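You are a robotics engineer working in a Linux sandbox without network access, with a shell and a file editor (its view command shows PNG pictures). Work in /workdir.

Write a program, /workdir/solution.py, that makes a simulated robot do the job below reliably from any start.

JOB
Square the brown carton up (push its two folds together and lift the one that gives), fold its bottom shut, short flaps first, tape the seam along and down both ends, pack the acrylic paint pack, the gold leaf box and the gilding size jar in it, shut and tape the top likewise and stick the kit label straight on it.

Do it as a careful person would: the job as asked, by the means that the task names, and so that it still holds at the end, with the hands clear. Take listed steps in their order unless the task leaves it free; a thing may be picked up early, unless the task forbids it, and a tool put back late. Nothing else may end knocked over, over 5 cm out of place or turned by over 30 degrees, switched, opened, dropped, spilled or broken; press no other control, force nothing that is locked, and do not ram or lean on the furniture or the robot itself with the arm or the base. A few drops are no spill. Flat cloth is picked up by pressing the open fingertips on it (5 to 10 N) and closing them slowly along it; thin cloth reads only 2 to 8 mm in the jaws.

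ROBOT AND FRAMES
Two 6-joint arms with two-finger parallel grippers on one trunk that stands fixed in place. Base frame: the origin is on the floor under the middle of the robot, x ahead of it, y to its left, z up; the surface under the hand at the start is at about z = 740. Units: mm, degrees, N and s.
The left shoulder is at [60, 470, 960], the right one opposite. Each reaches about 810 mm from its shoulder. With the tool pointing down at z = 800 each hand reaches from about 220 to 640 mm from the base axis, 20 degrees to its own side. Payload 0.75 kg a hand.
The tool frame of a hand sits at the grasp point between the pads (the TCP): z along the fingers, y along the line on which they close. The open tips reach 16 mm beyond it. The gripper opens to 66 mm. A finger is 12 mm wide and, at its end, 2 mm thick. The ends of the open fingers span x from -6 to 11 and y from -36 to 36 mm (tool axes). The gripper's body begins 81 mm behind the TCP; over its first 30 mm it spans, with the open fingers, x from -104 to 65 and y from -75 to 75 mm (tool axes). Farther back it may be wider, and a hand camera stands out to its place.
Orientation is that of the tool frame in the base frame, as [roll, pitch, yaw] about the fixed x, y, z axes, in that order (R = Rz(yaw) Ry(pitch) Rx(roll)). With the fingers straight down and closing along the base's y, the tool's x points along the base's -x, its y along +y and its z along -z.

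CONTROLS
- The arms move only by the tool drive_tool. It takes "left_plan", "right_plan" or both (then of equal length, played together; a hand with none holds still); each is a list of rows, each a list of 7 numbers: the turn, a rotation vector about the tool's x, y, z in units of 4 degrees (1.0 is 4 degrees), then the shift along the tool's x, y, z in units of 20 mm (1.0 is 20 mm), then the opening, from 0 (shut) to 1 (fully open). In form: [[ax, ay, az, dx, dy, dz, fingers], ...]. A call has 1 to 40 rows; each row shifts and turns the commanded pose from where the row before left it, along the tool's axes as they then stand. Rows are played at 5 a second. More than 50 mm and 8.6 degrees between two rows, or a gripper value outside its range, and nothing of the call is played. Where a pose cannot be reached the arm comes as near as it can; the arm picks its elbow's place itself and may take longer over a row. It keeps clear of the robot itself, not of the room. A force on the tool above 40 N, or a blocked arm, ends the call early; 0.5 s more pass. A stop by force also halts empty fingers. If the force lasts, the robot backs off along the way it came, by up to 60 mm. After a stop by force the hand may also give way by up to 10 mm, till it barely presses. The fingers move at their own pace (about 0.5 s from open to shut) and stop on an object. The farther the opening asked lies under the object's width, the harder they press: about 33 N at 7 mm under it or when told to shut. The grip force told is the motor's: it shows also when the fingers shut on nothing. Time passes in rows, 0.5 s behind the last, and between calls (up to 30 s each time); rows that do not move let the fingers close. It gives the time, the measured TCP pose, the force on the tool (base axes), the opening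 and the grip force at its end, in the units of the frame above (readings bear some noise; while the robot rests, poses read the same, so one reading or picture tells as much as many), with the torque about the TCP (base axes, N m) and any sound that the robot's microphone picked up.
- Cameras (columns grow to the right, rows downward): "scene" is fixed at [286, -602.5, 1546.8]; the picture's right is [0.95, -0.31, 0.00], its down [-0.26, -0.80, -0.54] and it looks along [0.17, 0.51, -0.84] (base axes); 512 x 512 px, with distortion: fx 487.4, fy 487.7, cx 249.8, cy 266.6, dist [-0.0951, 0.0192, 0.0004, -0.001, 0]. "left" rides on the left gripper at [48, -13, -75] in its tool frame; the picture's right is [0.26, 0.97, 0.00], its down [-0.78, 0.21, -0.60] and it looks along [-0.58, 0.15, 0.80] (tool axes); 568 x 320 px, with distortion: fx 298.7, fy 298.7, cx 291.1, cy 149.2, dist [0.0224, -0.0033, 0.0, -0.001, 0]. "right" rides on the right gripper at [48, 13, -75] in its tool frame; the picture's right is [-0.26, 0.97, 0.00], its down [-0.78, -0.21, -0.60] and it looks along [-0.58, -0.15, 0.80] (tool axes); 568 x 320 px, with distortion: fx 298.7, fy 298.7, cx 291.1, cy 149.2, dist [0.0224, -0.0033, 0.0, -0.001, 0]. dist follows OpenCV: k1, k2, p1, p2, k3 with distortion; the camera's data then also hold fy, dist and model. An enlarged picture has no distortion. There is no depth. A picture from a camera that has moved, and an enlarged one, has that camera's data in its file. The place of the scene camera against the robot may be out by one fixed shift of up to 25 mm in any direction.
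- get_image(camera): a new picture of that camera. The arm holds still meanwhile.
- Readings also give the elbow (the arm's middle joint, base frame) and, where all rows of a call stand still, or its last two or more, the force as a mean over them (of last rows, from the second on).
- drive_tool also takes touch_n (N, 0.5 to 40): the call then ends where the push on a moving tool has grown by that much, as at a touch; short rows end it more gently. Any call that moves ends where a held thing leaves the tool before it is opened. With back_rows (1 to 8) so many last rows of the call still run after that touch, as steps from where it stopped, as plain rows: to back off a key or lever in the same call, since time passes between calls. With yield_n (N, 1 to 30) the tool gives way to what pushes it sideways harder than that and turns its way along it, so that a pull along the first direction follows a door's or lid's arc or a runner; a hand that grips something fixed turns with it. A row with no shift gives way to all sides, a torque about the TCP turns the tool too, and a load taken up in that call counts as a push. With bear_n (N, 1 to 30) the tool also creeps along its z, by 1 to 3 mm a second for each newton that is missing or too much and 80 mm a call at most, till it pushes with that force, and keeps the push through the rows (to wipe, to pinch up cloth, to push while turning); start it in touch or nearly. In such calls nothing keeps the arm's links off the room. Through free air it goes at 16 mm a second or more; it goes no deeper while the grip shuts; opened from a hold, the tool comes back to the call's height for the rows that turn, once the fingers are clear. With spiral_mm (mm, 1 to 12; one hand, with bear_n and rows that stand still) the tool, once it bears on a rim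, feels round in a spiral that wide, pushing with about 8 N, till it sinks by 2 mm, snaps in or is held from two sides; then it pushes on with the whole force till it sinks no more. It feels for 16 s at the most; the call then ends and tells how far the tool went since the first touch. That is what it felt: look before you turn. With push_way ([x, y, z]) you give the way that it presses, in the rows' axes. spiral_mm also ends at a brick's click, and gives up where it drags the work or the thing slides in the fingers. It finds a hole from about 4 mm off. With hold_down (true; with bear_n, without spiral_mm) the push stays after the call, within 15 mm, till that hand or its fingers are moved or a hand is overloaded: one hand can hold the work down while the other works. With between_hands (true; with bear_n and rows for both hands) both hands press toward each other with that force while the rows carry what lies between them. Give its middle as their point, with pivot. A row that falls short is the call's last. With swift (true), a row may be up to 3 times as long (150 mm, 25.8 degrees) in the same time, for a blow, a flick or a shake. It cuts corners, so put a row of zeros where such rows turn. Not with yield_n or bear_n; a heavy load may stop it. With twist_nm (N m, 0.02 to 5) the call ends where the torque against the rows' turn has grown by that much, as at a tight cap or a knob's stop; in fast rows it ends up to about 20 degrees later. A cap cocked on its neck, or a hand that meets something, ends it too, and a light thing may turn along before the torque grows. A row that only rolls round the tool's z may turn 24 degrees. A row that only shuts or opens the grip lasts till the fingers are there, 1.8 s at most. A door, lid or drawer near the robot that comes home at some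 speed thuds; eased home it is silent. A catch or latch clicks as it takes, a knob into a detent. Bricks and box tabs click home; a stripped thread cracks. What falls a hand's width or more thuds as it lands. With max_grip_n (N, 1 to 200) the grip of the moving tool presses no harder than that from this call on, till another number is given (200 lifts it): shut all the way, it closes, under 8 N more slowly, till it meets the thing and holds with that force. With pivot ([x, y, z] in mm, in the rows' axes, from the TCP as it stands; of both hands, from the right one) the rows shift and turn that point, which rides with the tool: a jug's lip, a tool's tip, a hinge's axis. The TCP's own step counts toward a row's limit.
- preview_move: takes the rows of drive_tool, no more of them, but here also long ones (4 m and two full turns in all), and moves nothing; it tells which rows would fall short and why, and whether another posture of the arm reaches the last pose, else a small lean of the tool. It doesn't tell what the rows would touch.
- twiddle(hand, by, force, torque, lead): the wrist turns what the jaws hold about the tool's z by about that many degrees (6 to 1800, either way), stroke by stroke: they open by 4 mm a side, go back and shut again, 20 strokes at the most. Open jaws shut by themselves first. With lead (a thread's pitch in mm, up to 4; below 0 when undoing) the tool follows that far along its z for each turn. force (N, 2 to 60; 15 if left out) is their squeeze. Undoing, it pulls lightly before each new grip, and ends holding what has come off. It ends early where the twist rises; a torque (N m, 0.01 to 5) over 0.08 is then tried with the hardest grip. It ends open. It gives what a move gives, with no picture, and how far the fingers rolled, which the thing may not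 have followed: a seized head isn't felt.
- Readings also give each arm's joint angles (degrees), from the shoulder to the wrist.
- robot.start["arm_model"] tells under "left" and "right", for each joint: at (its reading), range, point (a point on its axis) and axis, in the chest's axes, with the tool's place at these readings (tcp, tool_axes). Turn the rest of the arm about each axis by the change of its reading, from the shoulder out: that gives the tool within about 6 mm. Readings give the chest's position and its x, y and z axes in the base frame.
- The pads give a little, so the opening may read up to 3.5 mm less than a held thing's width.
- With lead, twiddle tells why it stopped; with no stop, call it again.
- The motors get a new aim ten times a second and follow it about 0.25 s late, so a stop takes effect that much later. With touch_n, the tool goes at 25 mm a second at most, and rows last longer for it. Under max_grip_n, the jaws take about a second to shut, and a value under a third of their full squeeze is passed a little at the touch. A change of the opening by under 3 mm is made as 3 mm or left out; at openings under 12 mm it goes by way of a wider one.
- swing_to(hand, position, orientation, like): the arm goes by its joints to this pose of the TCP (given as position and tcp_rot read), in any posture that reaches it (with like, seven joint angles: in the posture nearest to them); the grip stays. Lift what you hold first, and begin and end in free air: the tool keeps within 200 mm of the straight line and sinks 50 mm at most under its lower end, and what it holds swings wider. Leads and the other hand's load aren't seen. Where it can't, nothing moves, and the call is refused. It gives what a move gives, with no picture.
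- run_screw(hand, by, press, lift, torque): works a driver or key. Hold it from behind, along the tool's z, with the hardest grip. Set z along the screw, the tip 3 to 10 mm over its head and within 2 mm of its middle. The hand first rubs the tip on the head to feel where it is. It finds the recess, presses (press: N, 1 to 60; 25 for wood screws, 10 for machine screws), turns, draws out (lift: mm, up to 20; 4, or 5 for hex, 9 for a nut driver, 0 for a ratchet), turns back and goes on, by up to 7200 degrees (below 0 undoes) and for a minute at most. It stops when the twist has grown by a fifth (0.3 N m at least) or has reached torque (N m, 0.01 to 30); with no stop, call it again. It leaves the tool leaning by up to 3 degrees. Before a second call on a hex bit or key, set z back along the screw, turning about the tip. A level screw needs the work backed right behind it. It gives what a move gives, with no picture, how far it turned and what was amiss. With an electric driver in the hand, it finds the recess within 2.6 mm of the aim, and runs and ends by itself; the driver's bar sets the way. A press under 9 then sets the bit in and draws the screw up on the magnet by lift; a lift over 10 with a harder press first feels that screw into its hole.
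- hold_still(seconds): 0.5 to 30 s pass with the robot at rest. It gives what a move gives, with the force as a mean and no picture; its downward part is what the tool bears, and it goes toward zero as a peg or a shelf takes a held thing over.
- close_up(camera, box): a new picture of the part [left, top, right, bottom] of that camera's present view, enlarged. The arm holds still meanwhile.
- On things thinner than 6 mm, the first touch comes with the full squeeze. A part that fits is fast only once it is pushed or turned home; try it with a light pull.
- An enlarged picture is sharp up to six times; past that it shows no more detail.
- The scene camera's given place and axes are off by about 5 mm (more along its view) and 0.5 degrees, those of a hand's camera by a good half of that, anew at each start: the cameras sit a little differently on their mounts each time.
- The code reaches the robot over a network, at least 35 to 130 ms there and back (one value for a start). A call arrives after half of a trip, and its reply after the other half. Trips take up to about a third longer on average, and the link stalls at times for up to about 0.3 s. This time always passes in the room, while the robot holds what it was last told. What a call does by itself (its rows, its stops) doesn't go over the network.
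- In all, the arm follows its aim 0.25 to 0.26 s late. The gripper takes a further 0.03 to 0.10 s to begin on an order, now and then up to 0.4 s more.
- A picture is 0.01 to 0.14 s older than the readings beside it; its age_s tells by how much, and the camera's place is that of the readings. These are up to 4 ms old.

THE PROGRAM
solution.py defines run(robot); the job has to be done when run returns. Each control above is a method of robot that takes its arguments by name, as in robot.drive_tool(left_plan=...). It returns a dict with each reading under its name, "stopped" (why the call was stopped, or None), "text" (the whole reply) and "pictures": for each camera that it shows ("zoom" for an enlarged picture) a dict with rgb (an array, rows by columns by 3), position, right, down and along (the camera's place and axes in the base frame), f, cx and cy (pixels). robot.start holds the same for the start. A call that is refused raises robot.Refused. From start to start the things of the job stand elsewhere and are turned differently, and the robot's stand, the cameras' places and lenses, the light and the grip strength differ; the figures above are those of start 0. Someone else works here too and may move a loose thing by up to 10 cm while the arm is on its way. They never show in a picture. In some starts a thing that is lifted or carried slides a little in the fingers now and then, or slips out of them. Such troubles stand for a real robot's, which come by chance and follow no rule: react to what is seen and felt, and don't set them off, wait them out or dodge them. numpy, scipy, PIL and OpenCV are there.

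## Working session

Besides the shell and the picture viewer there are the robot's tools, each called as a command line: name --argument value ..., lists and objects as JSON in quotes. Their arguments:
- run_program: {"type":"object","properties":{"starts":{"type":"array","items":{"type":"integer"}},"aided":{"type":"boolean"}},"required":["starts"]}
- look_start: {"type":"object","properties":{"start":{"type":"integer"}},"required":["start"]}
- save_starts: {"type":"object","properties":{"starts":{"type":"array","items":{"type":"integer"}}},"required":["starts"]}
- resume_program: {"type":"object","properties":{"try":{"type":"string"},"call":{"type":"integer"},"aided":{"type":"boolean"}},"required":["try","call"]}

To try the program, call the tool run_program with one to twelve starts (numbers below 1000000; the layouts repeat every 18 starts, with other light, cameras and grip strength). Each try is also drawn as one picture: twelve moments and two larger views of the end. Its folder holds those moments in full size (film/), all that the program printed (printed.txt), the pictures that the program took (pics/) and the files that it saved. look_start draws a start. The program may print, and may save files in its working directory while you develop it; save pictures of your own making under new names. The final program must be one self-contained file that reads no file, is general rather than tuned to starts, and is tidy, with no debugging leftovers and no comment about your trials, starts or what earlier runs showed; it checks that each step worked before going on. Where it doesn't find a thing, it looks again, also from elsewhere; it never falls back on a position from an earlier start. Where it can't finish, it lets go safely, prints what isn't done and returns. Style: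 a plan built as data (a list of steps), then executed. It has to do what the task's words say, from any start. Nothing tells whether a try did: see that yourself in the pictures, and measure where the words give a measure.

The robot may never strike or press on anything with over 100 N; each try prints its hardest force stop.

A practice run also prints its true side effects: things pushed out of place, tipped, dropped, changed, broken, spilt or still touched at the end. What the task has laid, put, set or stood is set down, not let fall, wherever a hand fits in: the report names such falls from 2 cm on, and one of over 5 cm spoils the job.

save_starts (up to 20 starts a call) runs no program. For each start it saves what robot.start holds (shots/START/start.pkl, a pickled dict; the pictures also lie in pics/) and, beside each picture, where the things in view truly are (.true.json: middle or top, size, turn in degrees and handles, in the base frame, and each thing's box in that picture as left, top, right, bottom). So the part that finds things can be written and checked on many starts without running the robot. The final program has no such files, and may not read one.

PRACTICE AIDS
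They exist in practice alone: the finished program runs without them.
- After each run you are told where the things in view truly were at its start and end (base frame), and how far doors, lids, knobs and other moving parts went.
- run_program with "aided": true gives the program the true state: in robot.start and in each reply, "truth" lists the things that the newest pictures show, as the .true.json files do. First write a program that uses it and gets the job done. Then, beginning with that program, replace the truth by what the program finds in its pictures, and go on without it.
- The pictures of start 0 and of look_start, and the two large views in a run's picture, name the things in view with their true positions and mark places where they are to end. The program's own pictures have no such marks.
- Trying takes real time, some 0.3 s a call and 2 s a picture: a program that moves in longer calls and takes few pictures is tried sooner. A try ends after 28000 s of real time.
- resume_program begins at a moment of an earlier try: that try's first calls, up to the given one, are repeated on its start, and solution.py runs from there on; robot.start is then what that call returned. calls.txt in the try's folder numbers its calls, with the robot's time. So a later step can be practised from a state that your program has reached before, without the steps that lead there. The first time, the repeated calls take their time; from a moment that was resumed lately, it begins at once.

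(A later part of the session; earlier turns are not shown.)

```bash
cd /workdir/src; sed -n 450,900p s5_steps.py; cat s6_main.py
```

```text
SPREAD, SPREAD_REST = -70.0, -32.0


def spread_move(job, carton, walls):
    """The hands push two opposite flaps outward from within, one against the other."""
    angles = np.linspace(0, SPREAD, 8)

    def legs(side, wall, dip, roll):
        def key(angle, force=0, off=0, up=0, **how):
            flap = carton.with_flaps([wall], angle).boxes()[3 * wall + 1].pose
            pose = carton.pose @ aim(90 + 90 * side, dip, roll)
            pose[:3, 3] = place(flap, (0, CARD / 2 + 6 + off, 15)) + up * Z
            return Key(pose, 0, -force * flap[:3, 1], **how)

        return {"near": [key(0, off=14, up=70), key(0, off=14)],
                "spread": [key(angle, min(7, -angle / 7), rows=3) for angle in angles],
                "leave": [key(angle, off=3, rows=2) for angle in angles[:2:-1]]
                + [key(angles[3], off=12, up=70)]}

    room = work_room(job.scene)
    styles = ((62, 0), (62, 180)) if NEAR in walls else ((78, 90), (78, -90))
    return Move(tuple(best_track(arm, (legs(arm.side, wall, *style) for style in styles), room)
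                      for arm, wall in zip(job.rig.arms, walls)),
                tuple(carton.with_flaps(walls, angle) for angle in angles[::2])).heeding(room.boxes)


def spread_flaps(job, walls):
    carton = job.scene.carton
    move = job.ready(carton, lambda: spread_move(job, carton, walls), "spread the flaps")
    job.close_in(*move.tracks)
    job.play("spread", *move.tracks)
    job.rig.wait(5)
    job.play("leave", *move.tracks)
    job.scene.carton = job.scene.carton.with_flaps(walls, SPREAD_REST)
    job.eyes.find(job.scene.carton)


def packing_move(job, carton):
    moves = [spread_move(job, carton, walls) for walls in ((NEAR, FAR), (LEFT, RIGHT))]
    return Move(sum((m.tracks for m in moves), ()), (carton.with_flaps(range(4), SPREAD),),
                min(m.limit for m in moves))


# ---------------------------------------------------------------------------- taping

GUN_DIP = 40.0      # between fingers and handle, once the handle's tail rests against the palm
TAB = 47.0      # tape down each end


def gun_grips(dip):
    """The hand in the gun's frame as it takes the gun at that dip, and once the gun has sagged."""
    depth = 21.5 / sin(dip)
    pivot = shift(-25 - depth * cos(dip), -18, 0)
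    return [pivot @ aim(0, each, 180) @ shift(z=depth) for each in (dip, GUN_DIP)]


def gun_load(grip):
    gun = invert(grip)
    return Load(place_balls(gun, GUN_BALLS), GUN_WEIGHT, place(gun, (5, -10, 0)), place(gun, ROLLER))


def yielding_path(arm, poses, joints, point, axle):
    """Refine a joint path so that `point` of the hand keeps to its way, while the hand's turn
    gives a little, most about `axle`, to carry the wrist smoothly through its straight posture."""
    wanted, axles = place(poses, [point])[:, 0], poses[:, :3, :3] @ axle
    stiffness = np.eye(3) / .7 + axles[:, :, None] * axles[:, None] * (1 / 3 - 1 / .7)
    smooth = (vec(.3, .3, .3, 1, .3, 1) / 6) ** 2

    def assess(joints):
        links = arm.links(joints)
        spot, axes = place(links[:, 5], [point])[:, 0], arm.axes(links)
        turned = np.einsum("nij,nj->ni", stiffness, turn_of(links[:, 5] @ invert(poses)))
        errors = np.hstack([(spot - wanted) * 10, turned])
        slopes = np.concatenate([10 * np.radians(np.cross(axes, spot[:, None] - origin(links))),
                                 axes @ stiffness], -1)
        return (errors ** 2).sum() + (smooth * np.diff(joints, axis=0) ** 2).sum(), errors, slopes

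    damping, (cost, errors, slopes) = 1.0, assess(joints)
    for _ in range(60):
        steps = np.pad(np.diff(joints, axis=0), ((1, 1), (0, 0)))
        gradient = np.einsum("nij,nj->ni", slopes, errors) + smooth * (steps[:-1] - steps[1:])
        blocks = slopes @ np.swapaxes(slopes, 1, 2) + np.diag(2 * smooth + damping)
        bands = np.zeros((7, len(joints), 6))
        bands[6] = -smooth
        for k in range(6):
            bands[k, :, :6 - k] = np.diagonal(blocks, -k, 1, 2)
        trial = joints - solveh_banded(bands.reshape(7, -1), gradient.ravel(), lower=True).reshape(-1, 6)
        result = assess(trial)
        if result[0] < cost:
            settled = np.abs(trial - joints).max() < .02
            joints, (cost, errors, slopes), damping = trial, result, max(damping / 3, 1e-3)
            if settled:
                break
        else:
            damping *= 5
    return joints, np.abs(errors).max()


def stroke_solver(grip):
    point, axle = place(invert(grip), ROLLER), grip[2, :3]

    def solver(arm, poses):
        plain = arm.solve(poses)
        exact = [arm.follow(poses, first) for first in plain[:, 0]]
        paths = [path for path in exact if np.abs(path[:, 4]).min() > 25]
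        if paths:
            return paths
        for twist in (90, -90):
            guess = plain[0] * (1, 1, 1, 0, 0, 0) + (0, 0, 0, twist, 0, 0)
            rest = invert(arm.hand(guess)) @ poses
            guess[:, 4] = azimuth(rest[:, [2, 0], 2].T)
            rest = rot_y(-guess[:, 4]) @ rest
            guess[:, 5] = np.unwrap(arm.sense[5] * azimuth(rest[:, :2, 0].T), period=360)
            exact.append(guess)
        refined = [yielding_path(arm, poses, guess, point, axle) for guess in exact]
        return [path for path, error in refined if error < 4] or exact[:2]

    return solver


def stroke_legs(carton, grip):
    """The roller goes up the right end, along the seam and down the left end; then the gun tips
    forward so that its blade cuts the tape."""
    top, corner = top_of(carton) @ shift(z=CARD / 2), LENGTH / 2 + CARD
    side = corner + ROLLER_RADIUS

    def key(along, up, slant, push=0, press=0, **how):
        gun = top @ shift(along, 0, up) @ rot_y(-slant) @ rot_x(-90) @ shift(*-ROLLER)
        return Key(gun @ grip, 0, top[:3, :3] @ (push, 0, -press), **how)

    def rounding(end, angle, slant):
        return key(end * corner + ROLLER_RADIUS * sin(angle), ROLLER_RADIUS * cos(angle), slant,
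                   -4 * sin(angle), 4 * cos(angle))

    def cutting(slant, push=0, away=0):
        blade = (rot_y(-slant) @ rot_x(-90))[0, :3] @ (BLADE - ROLLER)
        return key(corner + max(ROLLER_RADIUS, -blade) + away, -TAB - away / 4, slant, -push, pace=6)

    return {
        "near": [key(-side - 45, -TAB + 30, -85), key(-side - 20, -TAB, -85)],
        "start": [key(-side, -TAB, -85, pace=6), key(-side, -TAB, -85, 4, rows=3),
                  key(-side, 0, -90, 4, pace=5)]
        + [key(-corner + along, up, -90, push, press, rows=2) for along, up, push, press in (
            (-11, 8, 3, 0), (-8, 14, 2, 0), (-3, 17, 1, 0), (3, 16, 0, 3), (8, 13, 0, 8))]
        + [key(0, ROLLER_RADIUS, -94, 0, 8, pace=8)],
        "finish": [key(30, ROLLER_RADIUS, -95, 0, 8, pace=8),
                   key(corner - 4, ROLLER_RADIUS, -133, 0, 8, pace=4)]
        + [rounding(1, angle, -135 - angle / 9) for angle in range(0, 91, 15)]
        + [key(side, -TAB, -145, -4, pace=5)],
        "cut": [cutting(slant, 4) for slant in range(-142, -114, 3)],
        "leave": [cutting(-115, away=35), key(side + 45, 20, -115)]}


def stroke_track(job, carton, grip):
    return Track(job.right, stroke_legs(carton, grip), job.scene.room(job.scene.carton, job.scene.gun, *job.scene.items),
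                 load=gun_load(grip), solver=stroke_solver(grip))


def steadying(carton):
    def key(up, press=0, **how):
        return Key(top_of(carton) @ shift(60, -58, up) @ aim(126, 46), 0, -press * Z, **how)

    return {"near": [key(40), key(30)], "press": [key(9), key(9, 12, rows=4)],
            "leave": [key(9, rows=3), key(40)]}


def sealing_move(job, carton):
    """All that it takes to shut and tape the carton where it stands, to rate the place."""
    tracks = closing_move(job, carton).tracks + short_flap_move(job, carton).tracks
    tracks += (Track(job.left, steadying(carton), work_room(job.scene)),)
    if Move(tracks).spare > 0:
        strayed = carton.at(shift(8, 8) @ carton.pose @ rot_z(-7))
        tracks += (stroke_track(job, strayed, gun_grips(55)[1]),)
    return Move(tracks, (carton,)).heeding(job.scene.boxes(carton, *job.scene.items))


def gun_legs(hand):
    def key(grip, out=0, up=0, **how):
        return Key(shift(z=up) @ hand @ back(out), grip, **how)

    return {"near": [key(.55, 100), key(.55, 60)], "in": [key(.55, pace=10)],
            "shut": [key(0), key(0, rows=3)], "lift": [key(0, up=40, pace=10), key(0, up=90)],
            "above": [key(0, up=20)], "down": [key(0, up=2, pace=5)],
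            "open": [key(0, rows=3), key(.55, rows=3)], "leave": [key(.55, 110)]}


def lift_off(job, arm, up):
    """Ease the push of a hand that presses down and raise it."""
    keys = [Key(arm.target, arm.row[6], rows=3), Key(shift(z=up) @ arm.target, arm.row[6])]
    job.play("up", feasible(Track(arm, {"up": keys}, Room([]), start=arm.row), "lift the hand"))


def tape_seam(job):
    rig, scene, right = job.rig, job.scene, job.right
    gun = scene.gun

    def option(grip):
        fetches = (gun_legs(gun.pose @ grip @ rot_z(twist)) for twist in (0, 5, -5, 9, -9))
        return Move((best_track(right, fetches, scene.room(gun)),
                     stroke_track(job, scene.carton, grip)))

    for _ in range(4):
        fetch, stroke = feasible(best_of(map(option, GUN_GRIPS)), "tape the seam").tracks
        job.begin(fetch)
        if job.eyes.confirm(gun, [right]):
            break
    home = gun.pose
    job.close_in(fetch)
    job.play("in", fetch)
    job.play("shut", fetch, max_grip_n=200)
    right.load, gun.pose = stroke.load, None
    job.play("lift", fetch)

    steady = feasible(Track(job.left, steadying(scene.carton), work_room(scene)), "hold the carton")
    job.approach(stroke)
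    job.play("start", stroke)
    lift_off(job, job.left, 50)
    job.approach(steady)
    job.play("press", steady)
    job.play("finish", stroke)
    job.play("cut", stroke)
    job.play("leave", stroke)
    job.play("leave", steady)

    rig.travel(right, fetch["above"].stretches[0][0, :6], scene.room())
    job.play("above", fetch)
    rig.settle(right)
    job.play("down", fetch)
    right.load, gun.pose = Load(), home
    job.play("open", fetch)
    job.play("leave", fetch)
    job.eyes.find(job.scene.carton)


def tow_to_sealing(job):
    carton = job.scene.carton.with_flaps((NEAR, FAR), -8)
    relocate(job, tow_move, [carton.moved_to(*p) for p in sealing_places(job.scene)], sealing_move,
             "shut and tape the carton")


# ---------------------------------------------------------------------------- the items

ITEM_GRIP, ITEM_BITE = 10.0, 14.0       # squeeze, and how far the fingertips reach down the sides


def item_load(item, grip):
    points = item.box(np.eye(4)).dots(28)
    if not item.turns:
        points = np.vstack([place(rot_z(a), points * (.71, .71, 1)) for a in (0, 30, 60)])
    held = invert(grip)
    return Load(as_balls(place(held, points)), 1.0, place(held, points.mean(0)))


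def item_grips(item, turns):
    """Poses of the hand in the item's frame, jaws across its width."""
    room_along = (item.size[0] - item.size[1]) / 3
    return [shift(along, 0, item.size[2] - ITEM_BITE) @ aim(turn, 90 - tilt)
            for tilt in (0, 14, -14, 26, -26) for turn in turns
            for along in sorted({0, room_along, -room_along}, key=abs)]


def pick_track(job, item, grip):
    """The best way to the item; a round one may be taken from any side."""
    def legs(turn):
        def key(opening, up=0, **how):
            return Key(shift(z=up) @ item.pose @ rot_z(turn) @ grip, opening, **how)

        return {"near": [key(1, 90), key(1, 32)], "in": [key(1, pace=10)],
                "shut": [key(0), key(0, rows=7)], "lift": [key(0, 70, pace=15)]}

    turns = range(0, 360, 30) if not item.turns else (0, 180)
    return best_track(job.left, map(legs, turns), job.scene.room(item))


def put_track(job, item, pose, grip, room, clear=70):
    def key(opening, up=0, **how):
        return Key(shift(z=up) @ pose @ grip, opening, **how)

    held, loose = item.size[1] / JAWS, min(1, (item.size[1] + 9) / JAWS)
    legs = {"near": [key(held, clear), key(held, 14)], "down": [key(held, 1, pace=4)],
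            "open": [key(loose, rows=3)], "leave": [key(loose, clear + 10, pace=15)]}
    track = Track(job.left, legs, room, load=item_load(item, grip))
    if track.rows is not None:
        track.rows[:track.spans["down"][-1].stop, 6] = 0
    return track


def move_item(job, item, plan, what):
    pick, put = job.ready(item, plan, what, hands=1).tracks
    job.close_in(pick)
    job.play("in", pick)
    job.play("shut", pick, max_grip_n=ITEM_GRIP)
    job.left.load, item.pose = put.load, None
    job.play("lift", pick)
    job.approach(put)
    job.play("down", put)
    job.left.load = Load()
    job.play("open", put)
    job.play("leave", put)


def set_aside(job, items, moves):
    """Move one of the items to a free spot on the left of the table."""
    scene = job.scene
    pick, item, grip = best_of(((pick_track(job, item, grip), item, grip) for item in items
                                for grip in item_grips(item, [0])), lambda option: option[0].spare)
    feasible(pick, f"pick up the {item.name}")
    room = scene.room(item)

    def put_options():
        for y in np.arange(scene.left_edge - 35, 100, -25):
            for x, turn in itertools.product(np.arange(scene.near_edge + 40, 600, 25), (0, 180, 90, 270)):
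                pose = shift(x, y, TABLE) @ rot_z(turn)
                foot = as_balls(item.box(pose).dots(20))
                if (foot[:, 0].min() > scene.near_edge + 12 and foot[:, 1].max() < scene.left_edge - 10
                        and gaps(foot, room.boxes) > 35
                        and not any(move.touches(replace(item, pose=pose)) for move in moves)):
                    yield put_track(job, item, pose, grip, room), pose

    put, pose = best_of(put_options(), lambda option: option[0].spare) or (None, None)
    feasible(put, f"set the {item.name} aside")
    move_item(job, item, lambda: Move((pick_track(job, item, grip), put)), f"pick up the {item.name}")
    item.pose = pose
    job.eyes.find(item, arms=[job.left])


def pack_item(job, index):
    scene = job.scene
    item, carton = scene.items[index], scene.carton
    packed = [other.box(carton.pose @ other.slot) for other in scene.items if other.slot is not None]
    above_floor = [panel for i, panel in enumerate(carton.boxes()) if i % 3 < 2]
    room = Room(scene.room(carton, item).boxes + above_floor + packed)
    along, across = item.spot
    slots = [shift(s, l, CARD / 2 - SHORT_HINGE) @ rot_z(90)
             for s in (along, -along) for l in {across, -across}]

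    def option(lean, grip, slot):
        edge = math.copysign(item.size[1] / 2, slot[0, 3])
        leaning = slot @ shift(y=edge) @ rot_x(-math.copysign(lean, edge)) @ shift(y=-edge)
        put = put_track(job, item, carton.pose @ leaning, grip, room, clear=150)
        return Move((pick_track(job, item, grip), put) if put.spare > 0 else (put,)), slot

    slots = [slot for slot in slots
             if gaps(as_balls(item.box(carton.pose @ slot).dots(20)), packed) > 0]
    chosen = []

    def plan():
        choices = itertools.product((9, 14), item_grips(item, (0, 180)), slots)
        move, slot = best_of(itertools.starmap(option, choices), lambda option: option[0].spare)
        chosen.append(slot)
        return move

    job.eyes.rest(job.right, origin(carton.pose))
    move_item(job, item, plan, f"pack the {item.name}")
    item.slot = chosen[-1]
    job.eyes.find(carton)


# ---------------------------------------------------------------------------- the label

LABEL_BITE, LABEL_ACROSS = 14.0, 31.0


def peeling_legs(feeder, roll):
    def key(ahead, up, grip=0, dip=22, **how):
        return Key(feeder @ shift(LABEL_EDGE + LABEL_BITE + ahead, 0, FEEDER_HEIGHT + up)
                   @ aim(0, dip, roll), grip, **how)

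    return {"near": [key(-60, 60, .45), key(-35, 8, .45)], "in": [key(0, 3, .45, pace=8)],
            "shut": [key(0, 5), key(0, 5, rows=5)],
            "peel": [key(6, 16, dip=34, pace=4), key(18, 40, dip=45, pace=4),
                     key(36, 78, dip=45, pace=4), key(36, 130, dip=45, pace=8)]}


def laying_legs(spot, roll):
    """The label's far end touches first; the hand then comes down in an arc about that end."""
    free = LABEL_LENGTH - LABEL_BITE - 2

    def key(angle, grip=0, out=0, up=0, **how):
        tip = shift(LABEL_LENGTH / 2 - free * cos(angle) - out, 0, free * sin(angle) + up)
        return Key(spot @ tip @ aim(0, 28, roll), grip, **how)

    return {"near": [key(41, up=50), key(41, up=18)],
            "lay": [key(41, pace=3)] + [key(angle, rows=2) for angle in range(35, 4, -5)],
            "leave": [key(5, .2, up=6, rows=4), key(5, .2, 22, 6, pace=3), key(5, .2, 60, 40)]}


def dabbing_legs(spot, dip):
    def dab(along):
        def key(up, press=0, **how):
            return Key(spot @ shift(along, 0, up) @ aim(180, dip), .6, -press * Z, **how)

        return [key(25), key(5, pace=8), key(5, 12, rows=4), key(5, rows=2), key(25), key(60)]

    first = dab(42)
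    return {"near": [first[5], first[0]], "press": first[1:3],
            "dab": first[3:5] + [key for along in (14, -14, -42) for key in dab(along)[:5]]
            + dab(-42)[5:]}


def label_move(job, spot):
    room = work_room(job.scene)
    sheet = Load(as_balls(np.array([(x, 0, z) for x in (-38, 38) for z in (0, 50, 100)], float), 10))

    def option(roll):
        return Move((Track(job.left, peeling_legs(job.scene.feeder.pose, roll),
                           job.scene.room(job.scene.feeder)),
                     Track(job.left, laying_legs(spot, roll), room, load=sheet),
                     best_track(job.right, (dabbing_legs(spot, dip) for dip in (58, 50, 68)), room)))

    return best_of(map(option, (90, -90)))


def stick_label(job):
    spot = top_of(job.scene.carton) @ shift(0, LABEL_ACROSS, CARD / 2) @ rot_z(180)
    peel, lay, dab = job.ready(
        job.scene.feeder, lambda: label_move(job, spot), "stick the label on", hands=1).tracks
    job.close_in(peel)
    job.play("in", peel)
    job.play("shut", peel, max_grip_n=200)
    job.play("peel", peel)
    job.left.load = lay.load
    job.approach(lay)
    job.play("lay", lay)
    job.left.load = Load()
    job.approach(dab)
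    job.play("press", dab)
    job.play("leave", lay)
    job.play("dab", dab)
    job.eyes.find(job.scene.carton)
# ---------------------------------------------------------------------------- the plan

class Step(NamedTuple):
    name: str
    do: Callable


PLAN = [
    Step("find the things", lambda job: job.eyes.survey()),
    Step("lay the flat carton ready", lay_carton_ready),
    Step("square the carton up", square_carton),
    Step("stand it bottom up", partial(tip_carton, places=sealing_places, work=sealing_move)),
    Step("fold the short bottom flaps", fold_short_flaps),
    Step("fold the long bottom flaps", fold_long_flaps),
    Step("tape the bottom", tape_seam),
    Step("lay it on its side", partial(tip_carton, places=turning_places, work=standing_move)),
    Step("stand it top up", partial(tip_carton, places=packing_places, work=packing_move)),
    Step("spread the long flaps", partial(spread_flaps, walls=(NEAR, FAR))),
    Step("spread the short flaps", partial(spread_flaps, walls=(LEFT, RIGHT))),
    Step("pack the acrylic paint pack", partial(pack_item, index=0)),
    Step("pack the gold leaf box", partial(pack_item, index=1)),
    Step("pack the gilding size jar", partial(pack_item, index=2)),
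    Step("draw it over for taping", tow_to_sealing),
    Step("fold the short top flaps", fold_short_flaps),
    Step("fold the long top flaps", fold_long_flaps),
    Step("tape the top", tape_seam),
    Step("stick the label on", stick_label),
]


def run(robot):
    job = Job(robot)
    for step in PLAN:
        step.do(job)
```

```bash
cd /workdir/src; cat s4_1pic.py s4_2eyes.py
```

```text
# ---------------------------------------------------------------------------- pictures

# Ranges of warmth (red over blue), greenness and lightness: logarithms, less the table's.
COLOURS = {"table": ((-1, .2), (-.11, .11), (-1.1, .35)),
           "card": ((.72, 4), (-.15, .7), (-1.7, 2)),
           "green": ((-1, .8), (.11, 2), (-3, 2)),
           "glossy": ((-1, 4), (-2, 2), (-5, 4)),
           "pale": ((-1, .72), (-.12, .12), (-.6, 3)),
           "white": ((-1, .56), (-.12, .12), (-.1, 3)),
           "red": ((.4, 4), (-2, -.2), (-3, 2)),
           "orange": ((1.2, 4), (-.2, 2), (-3, 2))}
COLOUR_BLUR = vec(.12, .06, .2)
TONES = np.array([(1, 0, -1), (-.5, 1, -.5), (0, 1, 0)], np.float32)


def tones_of(rgb):
    return np.log(cv2.GaussianBlur(rgb.astype(np.float32), (0, 0), .8) + 6) @ TONES.T


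class Camera:
    def __init__(self, name, arm, shot):
        self.name, self.arm = name, arm
        self.error = np.zeros(6)        # shift and turn from where it is said to be
        self.mount = np.eye(4) if arm is None else invert(arm.hand(arm.read)) @ said_pose(shot)
        tones = tones_of(shot["rgb"]).reshape(-1, 3)
        lit = tones[tones[:, 2] > np.percentile(tones[:, 2], 30)]
        self.table_tone = np.median(lit[lit[:, 0] < np.percentile(lit[:, 0], 3) + .15], 0)


def said_pose(shot):
    pose = shift(*shot["position"])
    axes = np.transpose([shot["right"], shot["down"], shot["along"]])
    pose[:3, :3] = Rotation.from_matrix(axes).as_matrix()
    return pose


class Picture:
    """A picture without distortion, in which the robot's own body counts as hidden."""

    def __init__(self, camera, shot, body):
        self.camera, self.said = camera, said_pose(shot)
        self.read = camera.arm.read.copy() if camera.arm else None
        self.lens = np.array([(shot["f"], 0, shot["cx"]),
                              (0, shot.get("fy", shot["f"]), shot["cy"]), (0, 0, 1)])
        straighten = partial(cv2.undistort, cameraMatrix=self.lens,
                             distCoeffs=vec(*shot.get("dist", [0] * 5)))
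        self.tones = tones_of(straighten(shot["rgb"])) - camera.table_tone
        self.masks = {}
        shown = np.ones(self.tones.shape[:2], np.uint8)
        for x, y, z, radius in place_balls(invert(self.pose), body):
            if z > radius + 15:
                size = shot["f"] * (radius + 4 + z / 60) * math.hypot(x, y, z) / z ** 2
                cv2.circle(shown, self.pixels(vec(x, y, z)).round().astype(int), int(size), 0, -1)
        coloured = sum(map(self.mask, ("table", "card", "green", "red", "white"))) > .5
        shown |= coloured & (self.tones[..., 2] > -.8)
        shown = cv2.morphologyEx(shown, cv2.MORPH_CLOSE, np.ones((5, 5), np.uint8))
        shown &= straighten(np.full_like(shown, 255)) // 255
        self.shown = cv2.erode(shown, np.ones((5, 5), np.uint8), borderValue=0).astype(np.float32)

    @property
    def pose(self):
        arm = self.camera.arm
        said = arm.hand(self.read + arm.offsets) @ self.camera.mount if arm else self.said
        return said @ nudge(self.camera.error)

    def pixels(self, points):
        """Where points, given in the camera's frame, show."""
        return (points / np.maximum(points[..., 2:], 1)) @ self.lens[:2].T

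    def mask(self, colour):
        """For each pixel, from 0 to 1, how surely it has that colour."""
        if colour not in self.masks:
            low, high = np.transpose(COLOURS[colour])
            within = np.minimum(self.tones - low, high - self.tones) / COLOUR_BLUR
            sure = np.clip(.5 + within.min(-1), 0, 1).astype(np.float32)
            self.masks[colour] = sure if colour == "table" else sure * (1 - self.mask("table"))
        return self.masks[colour]

    def sample(self, layer, points):
        """Values of a layer at rows of points, given in the camera's frame."""
        return cv2.remap(layer, self.pixels(points).astype(np.float32), None, cv2.INTER_LINEAR)

    def shares(self, colour, points):
        """How surely each of the points has the colour; NaN where it is hidden."""
        rows = place(invert(self.pose), points.reshape(-1, 3)).reshape(len(points), -1, 3)
        shown = (self.sample(self.shown, rows) > .9) & (rows[..., 2] > 20)
        sure = np.where(shown, self.sample(self.mask(colour), rows), np.nan)
        return sure.reshape(points.shape[:-1])

    def find_edges(self, colour, points, normals, reach):
        """Along each normal: how far away the colour ends, if it ends there, and if that shows."""
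        def line(offsets):
            return points[:, None] + offsets[..., None] * normals[:, None]

        steps, window = np.linspace(-reach, reach, 41), np.linspace(-4, 4, 17)
        pixel = points[:, 2:] / self.lens[0, 0]
        shown = self.sample(self.shown, line(steps))
        sure = self.sample(self.mask(colour), line(steps))
        offsets = steps[np.cumsum((sure - .5) * shown, 1).argmax(1)]
        for _ in range(2):
            near = line(offsets[:, None] + pixel * window)
            tones = self.sample(self.tones, near) * (1, 1.5, .3)
            outer = tones[:, -3:].mean(1)
            step = tones[:, :3].mean(1) - outer
            mix = np.einsum("nij,nj->ni", tones - outer[:, None], step / (step ** 2).sum(1)[:, None].clip(1e-3))
            offsets = offsets + (mix.clip(0, 1).mean(1) - .5) * 8.5 * pixel[:, 0]
        sure = self.sample(self.mask(colour), near)
        found = (sure[:, :4].mean(1) - sure[:, -4:].mean(1) > .4) & (self.sample(self.shown, near).min(1) > .9)
        return offsets, found, shown[:, 20] > .9


# ---------------------------------------------------------------------------- outlines

SURE = .62      # share of an outline that must match
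ENDLESS_TABLE = box_between((-5e3, -5e3, TABLE - 20), (5e3, 5e3, TABLE), "table")


def stretched(box):
    """The matrix that stretches the unit box to this one."""
    return box.pose * np.r_[box.half, 1]


@cache
def unit_prism(is_round):
    """Face normals, and first and last points of the edges, of the unit box or cylinder."""
    sides = 24 if is_round else 4
    angles = np.arange(sides) * 360 / sides
    ring = np.c_[cos(angles), sin(angles), np.zeros(sides)]
    corners = place(rot_z(180 / sides), ring) / cos(180 / sides)
    following = np.roll(corners, 1, 0)
    return (np.vstack([ring, Z, -Z]), np.vstack([corners + Z, corners - Z, corners - Z]),
            np.vstack([following + Z, following - Z, corners + Z]))


def first_hits(boxes, eye, points):
    """For the rays from the eye through the points: the box met first (or -1), and how far on."""
    depths = []
    for box in boxes:
        faces, inward = unit_prism(box.is_round)[0], invert(stretched(box))
        start = place(inward, eye)
        rates = (place(inward, points) - start) @ faces.T + 1e-12
        crossings = (1 - faces @ start) / rates
        enter = np.where(rates < 0, crossings, -np.inf).max(1)
        leave = np.where(rates > 0, crossings, np.inf).min(1)
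        depths.append(np.where((enter < leave) & (enter > 0), enter, np.inf))
    return np.where(np.isfinite(np.min(depths, 0)), np.argmin(depths, 0), -1), np.min(depths, 0)


class Outline(NamedTuple):
    """Spots at which a colour ends, each fixed on one of the boxes."""
    owners: np.ndarray
    spots: np.ndarray
    normals: np.ndarray
    colours: np.ndarray

    def on(self, boxes):
        frames = np.array([stretched(box) for box in boxes])[self.owners]
        return np.einsum("nij,nj->ni", frames[:, :3, :3], self.spots) + origin(frames)

    def only(self, keep):
        return Outline(*(column[keep] for column in self))


def outline_of(boxes, eye, width, others, spacing=8):
    """The outline as seen from the eye, where the colour and its surround are `width` wide.

    Only the table among the other boxes counts as a surround.
    """
    columns = []
    for index, box in enumerate(boxes):
        _, firsts, lasts = unit_prism(box.is_round)
        runs = (lasts - firsts) * box.half
        counts = np.round(np.linalg.norm(runs, axis=1) / spacing + .4 * box.is_round).astype(int)
        edges = np.repeat(np.arange(len(runs)), counts)
        shares = (np.arange(len(edges)) - (np.cumsum(counts) - counts)[edges] + .5) / counts[edges]
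        spots = firsts[edges] + shares[:, None] * (lasts - firsts)[edges]
        points = place(stretched(box), spots)
        normals = unit(np.cross(runs[edges] @ box.pose[:3, :3].T, points - eye))
        normals *= np.sign(((points - origin(box.pose)) * normals).sum(1))[:, None]
        columns.append((np.full(len(edges), index), spots, normals, np.full(len(edges), box.colour)))
    outline = Outline(*map(np.concatenate, zip(*columns)))
    outline = outline.only(outline.colours != "")
    colours = np.array([box.colour for box in boxes + others] + [""])
    for offset in (.3, -.5, width / 2, width, -width / 2):
        hits, depths = first_hits(boxes + others, eye, outline.on(boxes) + offset * outline.normals)
        own, same = (hits >= 0) & (hits < len(boxes)), colours[hits] == outline.colours
        surround = (colours[hits] == "table") | own & ~same & (depths > .97)
        outline = outline.only(own & same if offset < 0 else surround)
    return outline


class Fit(NamedTuple):
    values: np.ndarray
    matched: int        # spots of the outline that were found where they should be
    shown: int          # spots that were in view
    doubt: float        # of the first two values

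    @property
    def share(self):
        return (self.matched + 2) / (self.shown + 4)

    @property
    def score(self):
        return 2 * self.matched - self.shown

    @property
    def sure(self):
        return self.share > SURE and self.doubt < 1.3


def fit(pictures, sketch, spread, reaches, others):
    """Values for which the boxes of `sketch(values)` match their outlines in the pictures.

    `spread` says how far each value may be expected to lie from zero.
    """
    free, values = np.flatnonzero(spread), np.zeros(len(spread))
    for reach in reaches:
        trials = []
        for change in [*np.eye(len(spread))[free] * .1, 0]:
            trials.append((sketch(values + change), [invert(picture.pose) for picture in pictures]))
        boxes = trials[-1][0]
        slopes, offsets, shown = [np.zeros((0, len(free)))], [[]], 0
        for i, picture in enumerate(pictures):
            outline = outline_of(boxes, origin(picture.pose), max(reach, 4), others)
            for colour in set(outline.colours):
                own = outline.only(outline.colours == colour)
                points = np.array([place(views[i], own.on(varied)) for varied, views in trials])
                normals = own.normals @ picture.pose[:3, :3]
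                offset, found, visible = picture.find_edges(colour, points[-1], normals, reach)
                slopes.append(((points[:-1] - points[-1]) * normals).sum(-1).T[found] * 10)
                offsets.append(offset[found])
                shown += visible.sum()
        slopes, offsets = np.vstack(slopes), np.concatenate(offsets)
        step, misses = np.zeros(len(free)), offsets
        for scale in np.geomspace(reach, max(reach / 4, 1), 8):
            weights = 1 / (1 + (misses / scale) ** 2) ** 2 / max(reach, 3) ** 2
            doubts = np.linalg.inv((slopes.T * weights) @ slopes + np.diag(spread[free] ** -2.0))
            step = doubts @ ((slopes.T * weights) @ offsets - values[free] / spread[free] ** 2)
            misses = offsets - slopes @ step
        values[free] += step
    return Fit(values, int((np.abs(misses) < 3).sum()), int(shown),
               math.sqrt(np.linalg.norm(doubts[:2, :2], 2)))


def search(pictures, boxes, others, low, high, turns, grain, count=4):
    """The likeliest motions along the table that bring the boxes onto their outlines.

    The first box's middle is tried between `low` and `high`, turned by up to `turns` either way.
    """
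    pivot = origin(boxes[0].pose)
    spots = np.stack(np.meshgrid(*(np.arange(a, b + 1, grain) for a, b in zip(low, high)), pivot[2:]), -1)
    spots = spots.reshape(-1, 3)
    spots = spots[gaps(as_balls(spots[:, None]), [box for box in others if box.colour != "table"]) > 5]
    patches = spots[:, None] + grain * np.array([NOWHERE, X, -X, Y, -Y])
    shares = np.array([picture.shares(boxes[0].colour, patches) for picture in pictures])
    visible = np.isfinite(shares).any(-1)
    likely = ((shares > .5).sum(-1) > 1).sum(0) > visible.sum(0) * .5
    spots, visible = spots[likely], visible[:, likely]
    if not len(spots):
        return []
    radius = max(np.linalg.norm(box.dots(1e3)[:, :2] - pivot[:2], axis=1).max() for box in boxes)
    angles = np.linspace(-turns, turns, 1 + 2 * math.ceil(math.radians(turns) * radius / grain))
    cells, scores = np.unique(spots // 150, axis=0, return_inverse=True)[1], np.zeros((len(angles), len(spots)))
    for (i, angle), cell in itertools.product(enumerate(angles), set(cells)):
        group = spots[cells == cell]
        turned = [box.moved(shift(*group.mean(0)) @ rot_z(angle) @ shift(*-pivot)) for box in boxes]
        contrasts = [np.zeros((len(group), 0))]
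        for picture in itertools.compress(pictures, visible[:, cells == cell].any(1)):
            outline = outline_of(turned, origin(picture.pose), 2 * grain, [ENDLESS_TABLE], 2 * grain)
            for colour in set(outline.colours):
                own = outline.only(outline.colours == colour)
                points = own.on(turned) + (group - group.mean(0))[:, None]
                contrasts.append(picture.shares(colour, points - grain * own.normals)
                                 - picture.shares(colour, points + grain * own.normals))
        contrasts = np.hstack(contrasts)
        scores[i, cells == cell] = np.nansum(contrasts, 1) / (np.isfinite(contrasts).sum(1) + 15)
    motions = []
    while len(motions) < count and scores.max() > .15:
        i, j = np.unravel_index(scores.argmax(), scores.shape)
        motions.append(shift(*spots[j]) @ rot_z(angles[i]) @ shift(*-pivot))
        scores[np.ix_(np.abs(angles - angles[i]) < 25, np.linalg.norm(spots - spots[j], axis=1) < 3 * grain)] = 0
    return motions


# ---------------------------------------------------------------------------- looking

TABLE_LOW, TABLE_HIGH = vec(220, -720), vec(900, 480)       # where things may lie
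LOOKOUTS = (((400, 80), (420, 280), (460, -470), (600, -200)),
            ((540, 180), (320, 200), (350, -600), (400, -250)),
            ((420, -60), (540, 380), (560, -580), (620, -20)))
LOOKS = np.array([aim(toward, dip, roll) for toward in range(0, 360, 30)
                  for dip in (42, 56, 70, 84) for roll in range(0, 360, 45)])
RESTS = [vec(inward, lean, elbow, 0, 75, 0) for inward in (10, -25, -60, -85)
         for lean, elbow in ((-35, 125), (-15, 95), (-50, 150))]
JOINT_ERROR, HAND_CAMERA_ERROR, SCENE_CAMERA_ERROR = (
    vec(1, 1, 1, 2.5, 2.5, 2.5), vec(2, 2, 3, .3, .3, .3), vec(14, 14, 14, .5, .5, .5))


def extent(thing):
    """The middle of the thing, and how far it reaches from there."""
    corners = np.vstack([box.dots(1e3) for box in thing.boxes()])
    middle = (corners.min(0) + corners.max(0)) / 2
    return middle, np.linalg.norm(corners - middle, axis=1).max()


def offset_between(first, second):
    """How far apart two estimates of a thing are, at the most."""
    corners = np.vstack([box.dots(1e3) for box in first.boxes()])
    return np.linalg.norm(place(second.pose @ invert(first.pose), corners) - corners, axis=1).max()


class Sighting(NamedTuple):
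    thing: object
    fit: Fit


def best_sighting(sightings):
    return max(sightings, key=lambda sighting: sighting.fit.score, default=None)


class Eyes:
    """Finds the things with the cameras, moving the arms to see or to let see."""

    def __init__(self, rig, scene):
        self.rig, self.scene = rig, scene
        shots = rig.robot.start["pictures"]
        self.fixed = Camera("scene", None, shots["scene"])
        self.hands = {arm: Camera(arm.name, arm, shots[arm.name]) for arm in rig.arms}
        self.wide = Picture(self.fixed, shots["scene"], self.body())

    def body(self):
        return np.vstack([arm.body() for arm in self.rig.arms])

    def snap(self, camera):
        shot = self.rig.call("get_image", camera=camera.name)["pictures"][camera.name]
        return Picture(camera, shot, self.body())

    def zoom(self, point, radius):
        """The fixed camera's picture of what lies round the point."""
        local = place(invert(self.wide.pose), point)
        limit = len(self.wide.shown)
        half = np.clip(self.wide.lens[0, 0] * radius / local[2], limit / 10, limit / 2)
        spot = self.wide.pixels(local).clip(half, limit - half)
        reply = self.rig.call("close_up", camera="scene", box=np.r_[spot - half, spot + half].round().tolist())
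        return Picture(self.fixed, reply["pictures"]["zoom"], self.body())

    def glance(self, point, radius):
        """Pictures from those cameras that see the point as the arms stand."""
        def sees(arm):
            local = place(invert(arm.pose @ self.hands[arm].mount), point)
            return local[2] < 550 and np.hypot(*local[:2]) < .7 * local[2] + radius

        return [self.zoom(point, radius + 100)] + [
            self.snap(camera) for arm, camera in self.hands.items() if sees(arm)]

    def viewpoints(self, arm, point, distances):
        """Joint angles, clear of everything, with which the hand's camera looks at the point."""
        poses = np.vstack([shift(*point) @ LOOKS @ back(distance) for distance in distances])
        joints = arm.solve(poses @ invert(self.hands[arm].mount))[0]
        joints = joints[((joints > JOINT_LOW + 10) & (joints < JOINT_HIGH - 10)).all(1)
                        & (joints[:, 2] > 30) & (np.abs(joints[:, 3]) < 100) & (joints[:, 4] > 20)]
        return self.clear(arm, joints)

    def clear(self, arm, joints):
        balls = arm.balls(joints, 1.0)
        return joints[(self.scene.room().gaps(balls, strict=True) > 35)
                      & (ball_gaps(balls, self.rig.other(arm).body()) > 50)]

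    def take_place(self, arm, choices, point, radius):
        """Go to the nearest of the joint angles that leave the fixed camera its view."""
        eye = origin(self.wide.pose)
        rays = point + radius * np.vstack([NOWHERE, np.eye(3), -np.eye(3)[:2]]) - eye
        balls = arm.balls(choices, 1.0)
        aside = np.linalg.norm(np.cross(balls[..., None, :3] - eye, unit(rays)), axis=-1)
        blocked = (aside < balls[..., 3:] + 10).any(1).mean(1)
        costs = sweep(choices - arm.joints) + 1200 * blocked
        for joints in choices[np.argsort(costs)[:4]]:
            with suppress(NoWay):
                return self.rig.travel(arm, joints, self.scene.room(), 1.0)
        raise NoWay(f"the {arm.name} arm cannot get to a place to look from")

    def rest(self, arm, point, radius=150):
        self.take_place(arm, self.clear(arm, np.array(RESTS)), point, radius)

    def face(self, arm, point, radius):
        """A picture of what lies round the point from that hand; none if it cannot get there."""
        choices = self.viewpoints(arm, point, np.maximum(vec(1.7, 2.2, 2.7) * radius, 250))
        if not len(choices):
            self.rest(arm, point, radius)
            return []
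        self.take_place(arm, choices, point, radius)
        return [self.snap(self.hands[arm])]

    def views(self, point, radius, arms):
        pictures = [picture for arm in arms for picture in self.face(arm, point, radius)]
        return pictures + [self.zoom(point, radius + 100)]

    def surroundings(self, thing):
        return [self.scene.table] + ROBOT_BOXES + self.scene.boxes(thing)

    def refine(self, thing, pictures):
        result = fit(pictures, lambda values: thing.varied(values).boxes(), thing.spread,
                     (16, 9, 5, 3), self.surroundings(thing))
        return Sighting(thing.varied(result.values), result)

    def locate(self, thing, pictures, low=TABLE_LOW, high=TABLE_HIGH):
        """Matches for the thing between two corners on the table."""
        motions = search(pictures, thing.boxes(), self.surroundings(thing), low, high,
                         thing.turns, thing.grain)
        return [self.refine(thing.at(motion @ thing.pose), pictures) for motion in motions]

    def sight(self, thing, pictures):
        """The best match where the thing is believed to be or, if that is poor, round there."""
        sightings = [self.refine(thing, pictures)]
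        if sightings[0].fit.share < .8:
            spot = origin(thing.boxes()[0].pose)[:2]
            sightings += self.locate(thing, pictures, spot - 140, spot + 140)
        return best_sighting(sightings)

    def find(self, thing, *rivals, arms=None):
        """Bring the thing's pose up to date; tells if it looks as believed and not as a rival."""
        middle, radius = extent(thing)
        arms = self.rig.arms if arms is None else arms
        for look in (self.glance, partial(self.views, arms=arms)):
            pictures = look(middle, radius)
            believed = self.sight(thing, pictures)
            best = best_sighting([believed] + [self.refine(rival.at(believed.thing.pose), pictures)
                                               for rival in rivals])
            if best.fit.sure:
                vars(thing).update(vars(best.thing))
                return best is believed
        self.discover([thing], arms)
        return True

    def confirm(self, thing, arms=None):
        """Whether the thing is where it was, by what shows as the arms stand."""
        before = replace(thing)
        sighting = self.refine(thing, self.glance(*extent(thing)))
        if sighting.fit.share > SURE and offset_between(thing, sighting.thing) < 8:
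            vars(thing).update(vars(sighting.thing))
        elif sighting.fit.shown > 10:
            self.find(thing, arms=arms)
        return offset_between(before, thing) < 2.5

    def discover(self, things, arms, pictures=()):
        """Search the whole table for the things, from ever more places."""
        missing, pictures = list(things), list(pictures)
        for spots in LOOKOUTS:
            for x, y in spots:
                arm = self.rig.left if y > -100 else self.rig.right
                if arm in arms:
                    pictures += self.face(arm, vec(x, y, TABLE), 160)
            pictures.append(self.snap(self.fixed))
            for thing in list(missing):
                guess = thing if thing.pose is not None else thing.at(shift(z=TABLE + thing.height))
                best = best_sighting(self.locate(guess, pictures))
                if best and best.fit.sure:
                    vars(thing).update(vars(best.thing))
                    missing = [other for other in missing if other is not thing]
            if not missing:
                return pictures
        raise Trouble("cannot find the " + " and the ".join(thing.name for thing in missing))

    def measure_table(self, pictures):
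        xs, ys = np.arange(150, 900, 5.0), np.arange(-900, 650, 5.0)
        grid = np.stack(np.meshgrid(xs, ys, [TABLE], indexing="ij"), -1)[:, :, 0]
        shows = np.any([picture.shares("table", grid) > .6 for picture in pictures], 0)
        self.scene.near_edge = xs[shows.sum(1) > 40].min()
        self.scene.left_edge = ys[shows.sum(0) > 20].max()

    def calibration_views(self, arm, point, count=10):
        """Pictures of what lies at the point from postures that differ much."""
        self.rest(self.rig.other(arm), point)
        choices, chosen = self.viewpoints(arm, point, (300, 350, 400, 470)), [arm.joints]
        for _ in range(min(count, len(choices))):
            apart = np.linalg.norm((choices[:, None] - chosen) * vec(2, 2, 1.5, 1, 1, .6), axis=-1)
            chosen.append(choices[apart.min(1).argmax()])
        chosen, pictures = chosen[1:], []
        while chosen:
            joints = chosen.pop(np.argmin(sweep(np.array(chosen) - arm.joints)))
            with suppress(NoWay):
                self.rig.travel(arm, joints, self.scene.room(), 1.0)
                pictures.append(self.snap(self.hands[arm]))
        return pictures

    def calibrate(self, carton, pictures):
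        """Find the errors of joints and cameras with which all pictures show one flat carton."""
        def sketch(values):
            rows = values[12:].reshape(5, 6).copy()
            self.fixed.error = rows[0]
            for i, (arm, camera) in enumerate(self.hands.items()):
                arm.offsets, camera.error = rows[1 + i], rows[3 + i]
            return carton.varied(values[:12]).boxes()

        spread = np.r_[2 * carton.spread, SCENE_CAMERA_ERROR, JOINT_ERROR, JOINT_ERROR,
                       HAND_CAMERA_ERROR, HAND_CAMERA_ERROR]
        result = fit(pictures, sketch, spread, (55, 40, 25, 14, 8, 5, 3, 3), self.surroundings(carton))
        sketch(result.values)
        for arm in self.rig.arms:
            arm.start_afresh()
        return Sighting(carton.varied(result.values[:12]), result)

    def spot_flat_carton(self):
        """Roughly where the flat carton lies; the cameras need not agree yet."""
        guess = Carton.lying(shift(z=TABLE), FLAT)
        for x, y in ((430, -130), (450, -280), (450, 20)):
            pictures = self.views(vec(x, y, TABLE), 190, self.rig.arms)
            best = best_sighting(s for picture in pictures for s in self.locate(guess, [picture]))
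            if best and best.fit.sure:
                return best.thing
        raise Trouble("cannot find the flat carton")

    def survey(self):
        """Calibrate arms and cameras on the flat carton, then find everything else."""
        scene, arms = self.scene, self.rig.arms
        for arm in arms:
            self.rig.swing(arm, arm.joints)
        carton = self.spot_flat_carton()
        middle = origin(carton.pose)
        pictures = [picture for arm in arms for picture in self.calibration_views(arm, middle)]
        self.rest(self.rig.right, middle)
        pictures.append(self.zoom(middle, 230))
        sighting = self.calibrate(carton, pictures)
        if sighting.fit.share < .85:
            raise Trouble("the pictures of the flat carton do not agree")
        scene.carton = sighting.thing
        paint, box, jar = scene.items
        things = [scene.feeder, scene.gun, scene.leaflet, paint, jar, box]
        self.measure_table(pictures + self.discover(things, arms, pictures[::3]))
        scene.unseen = []
```

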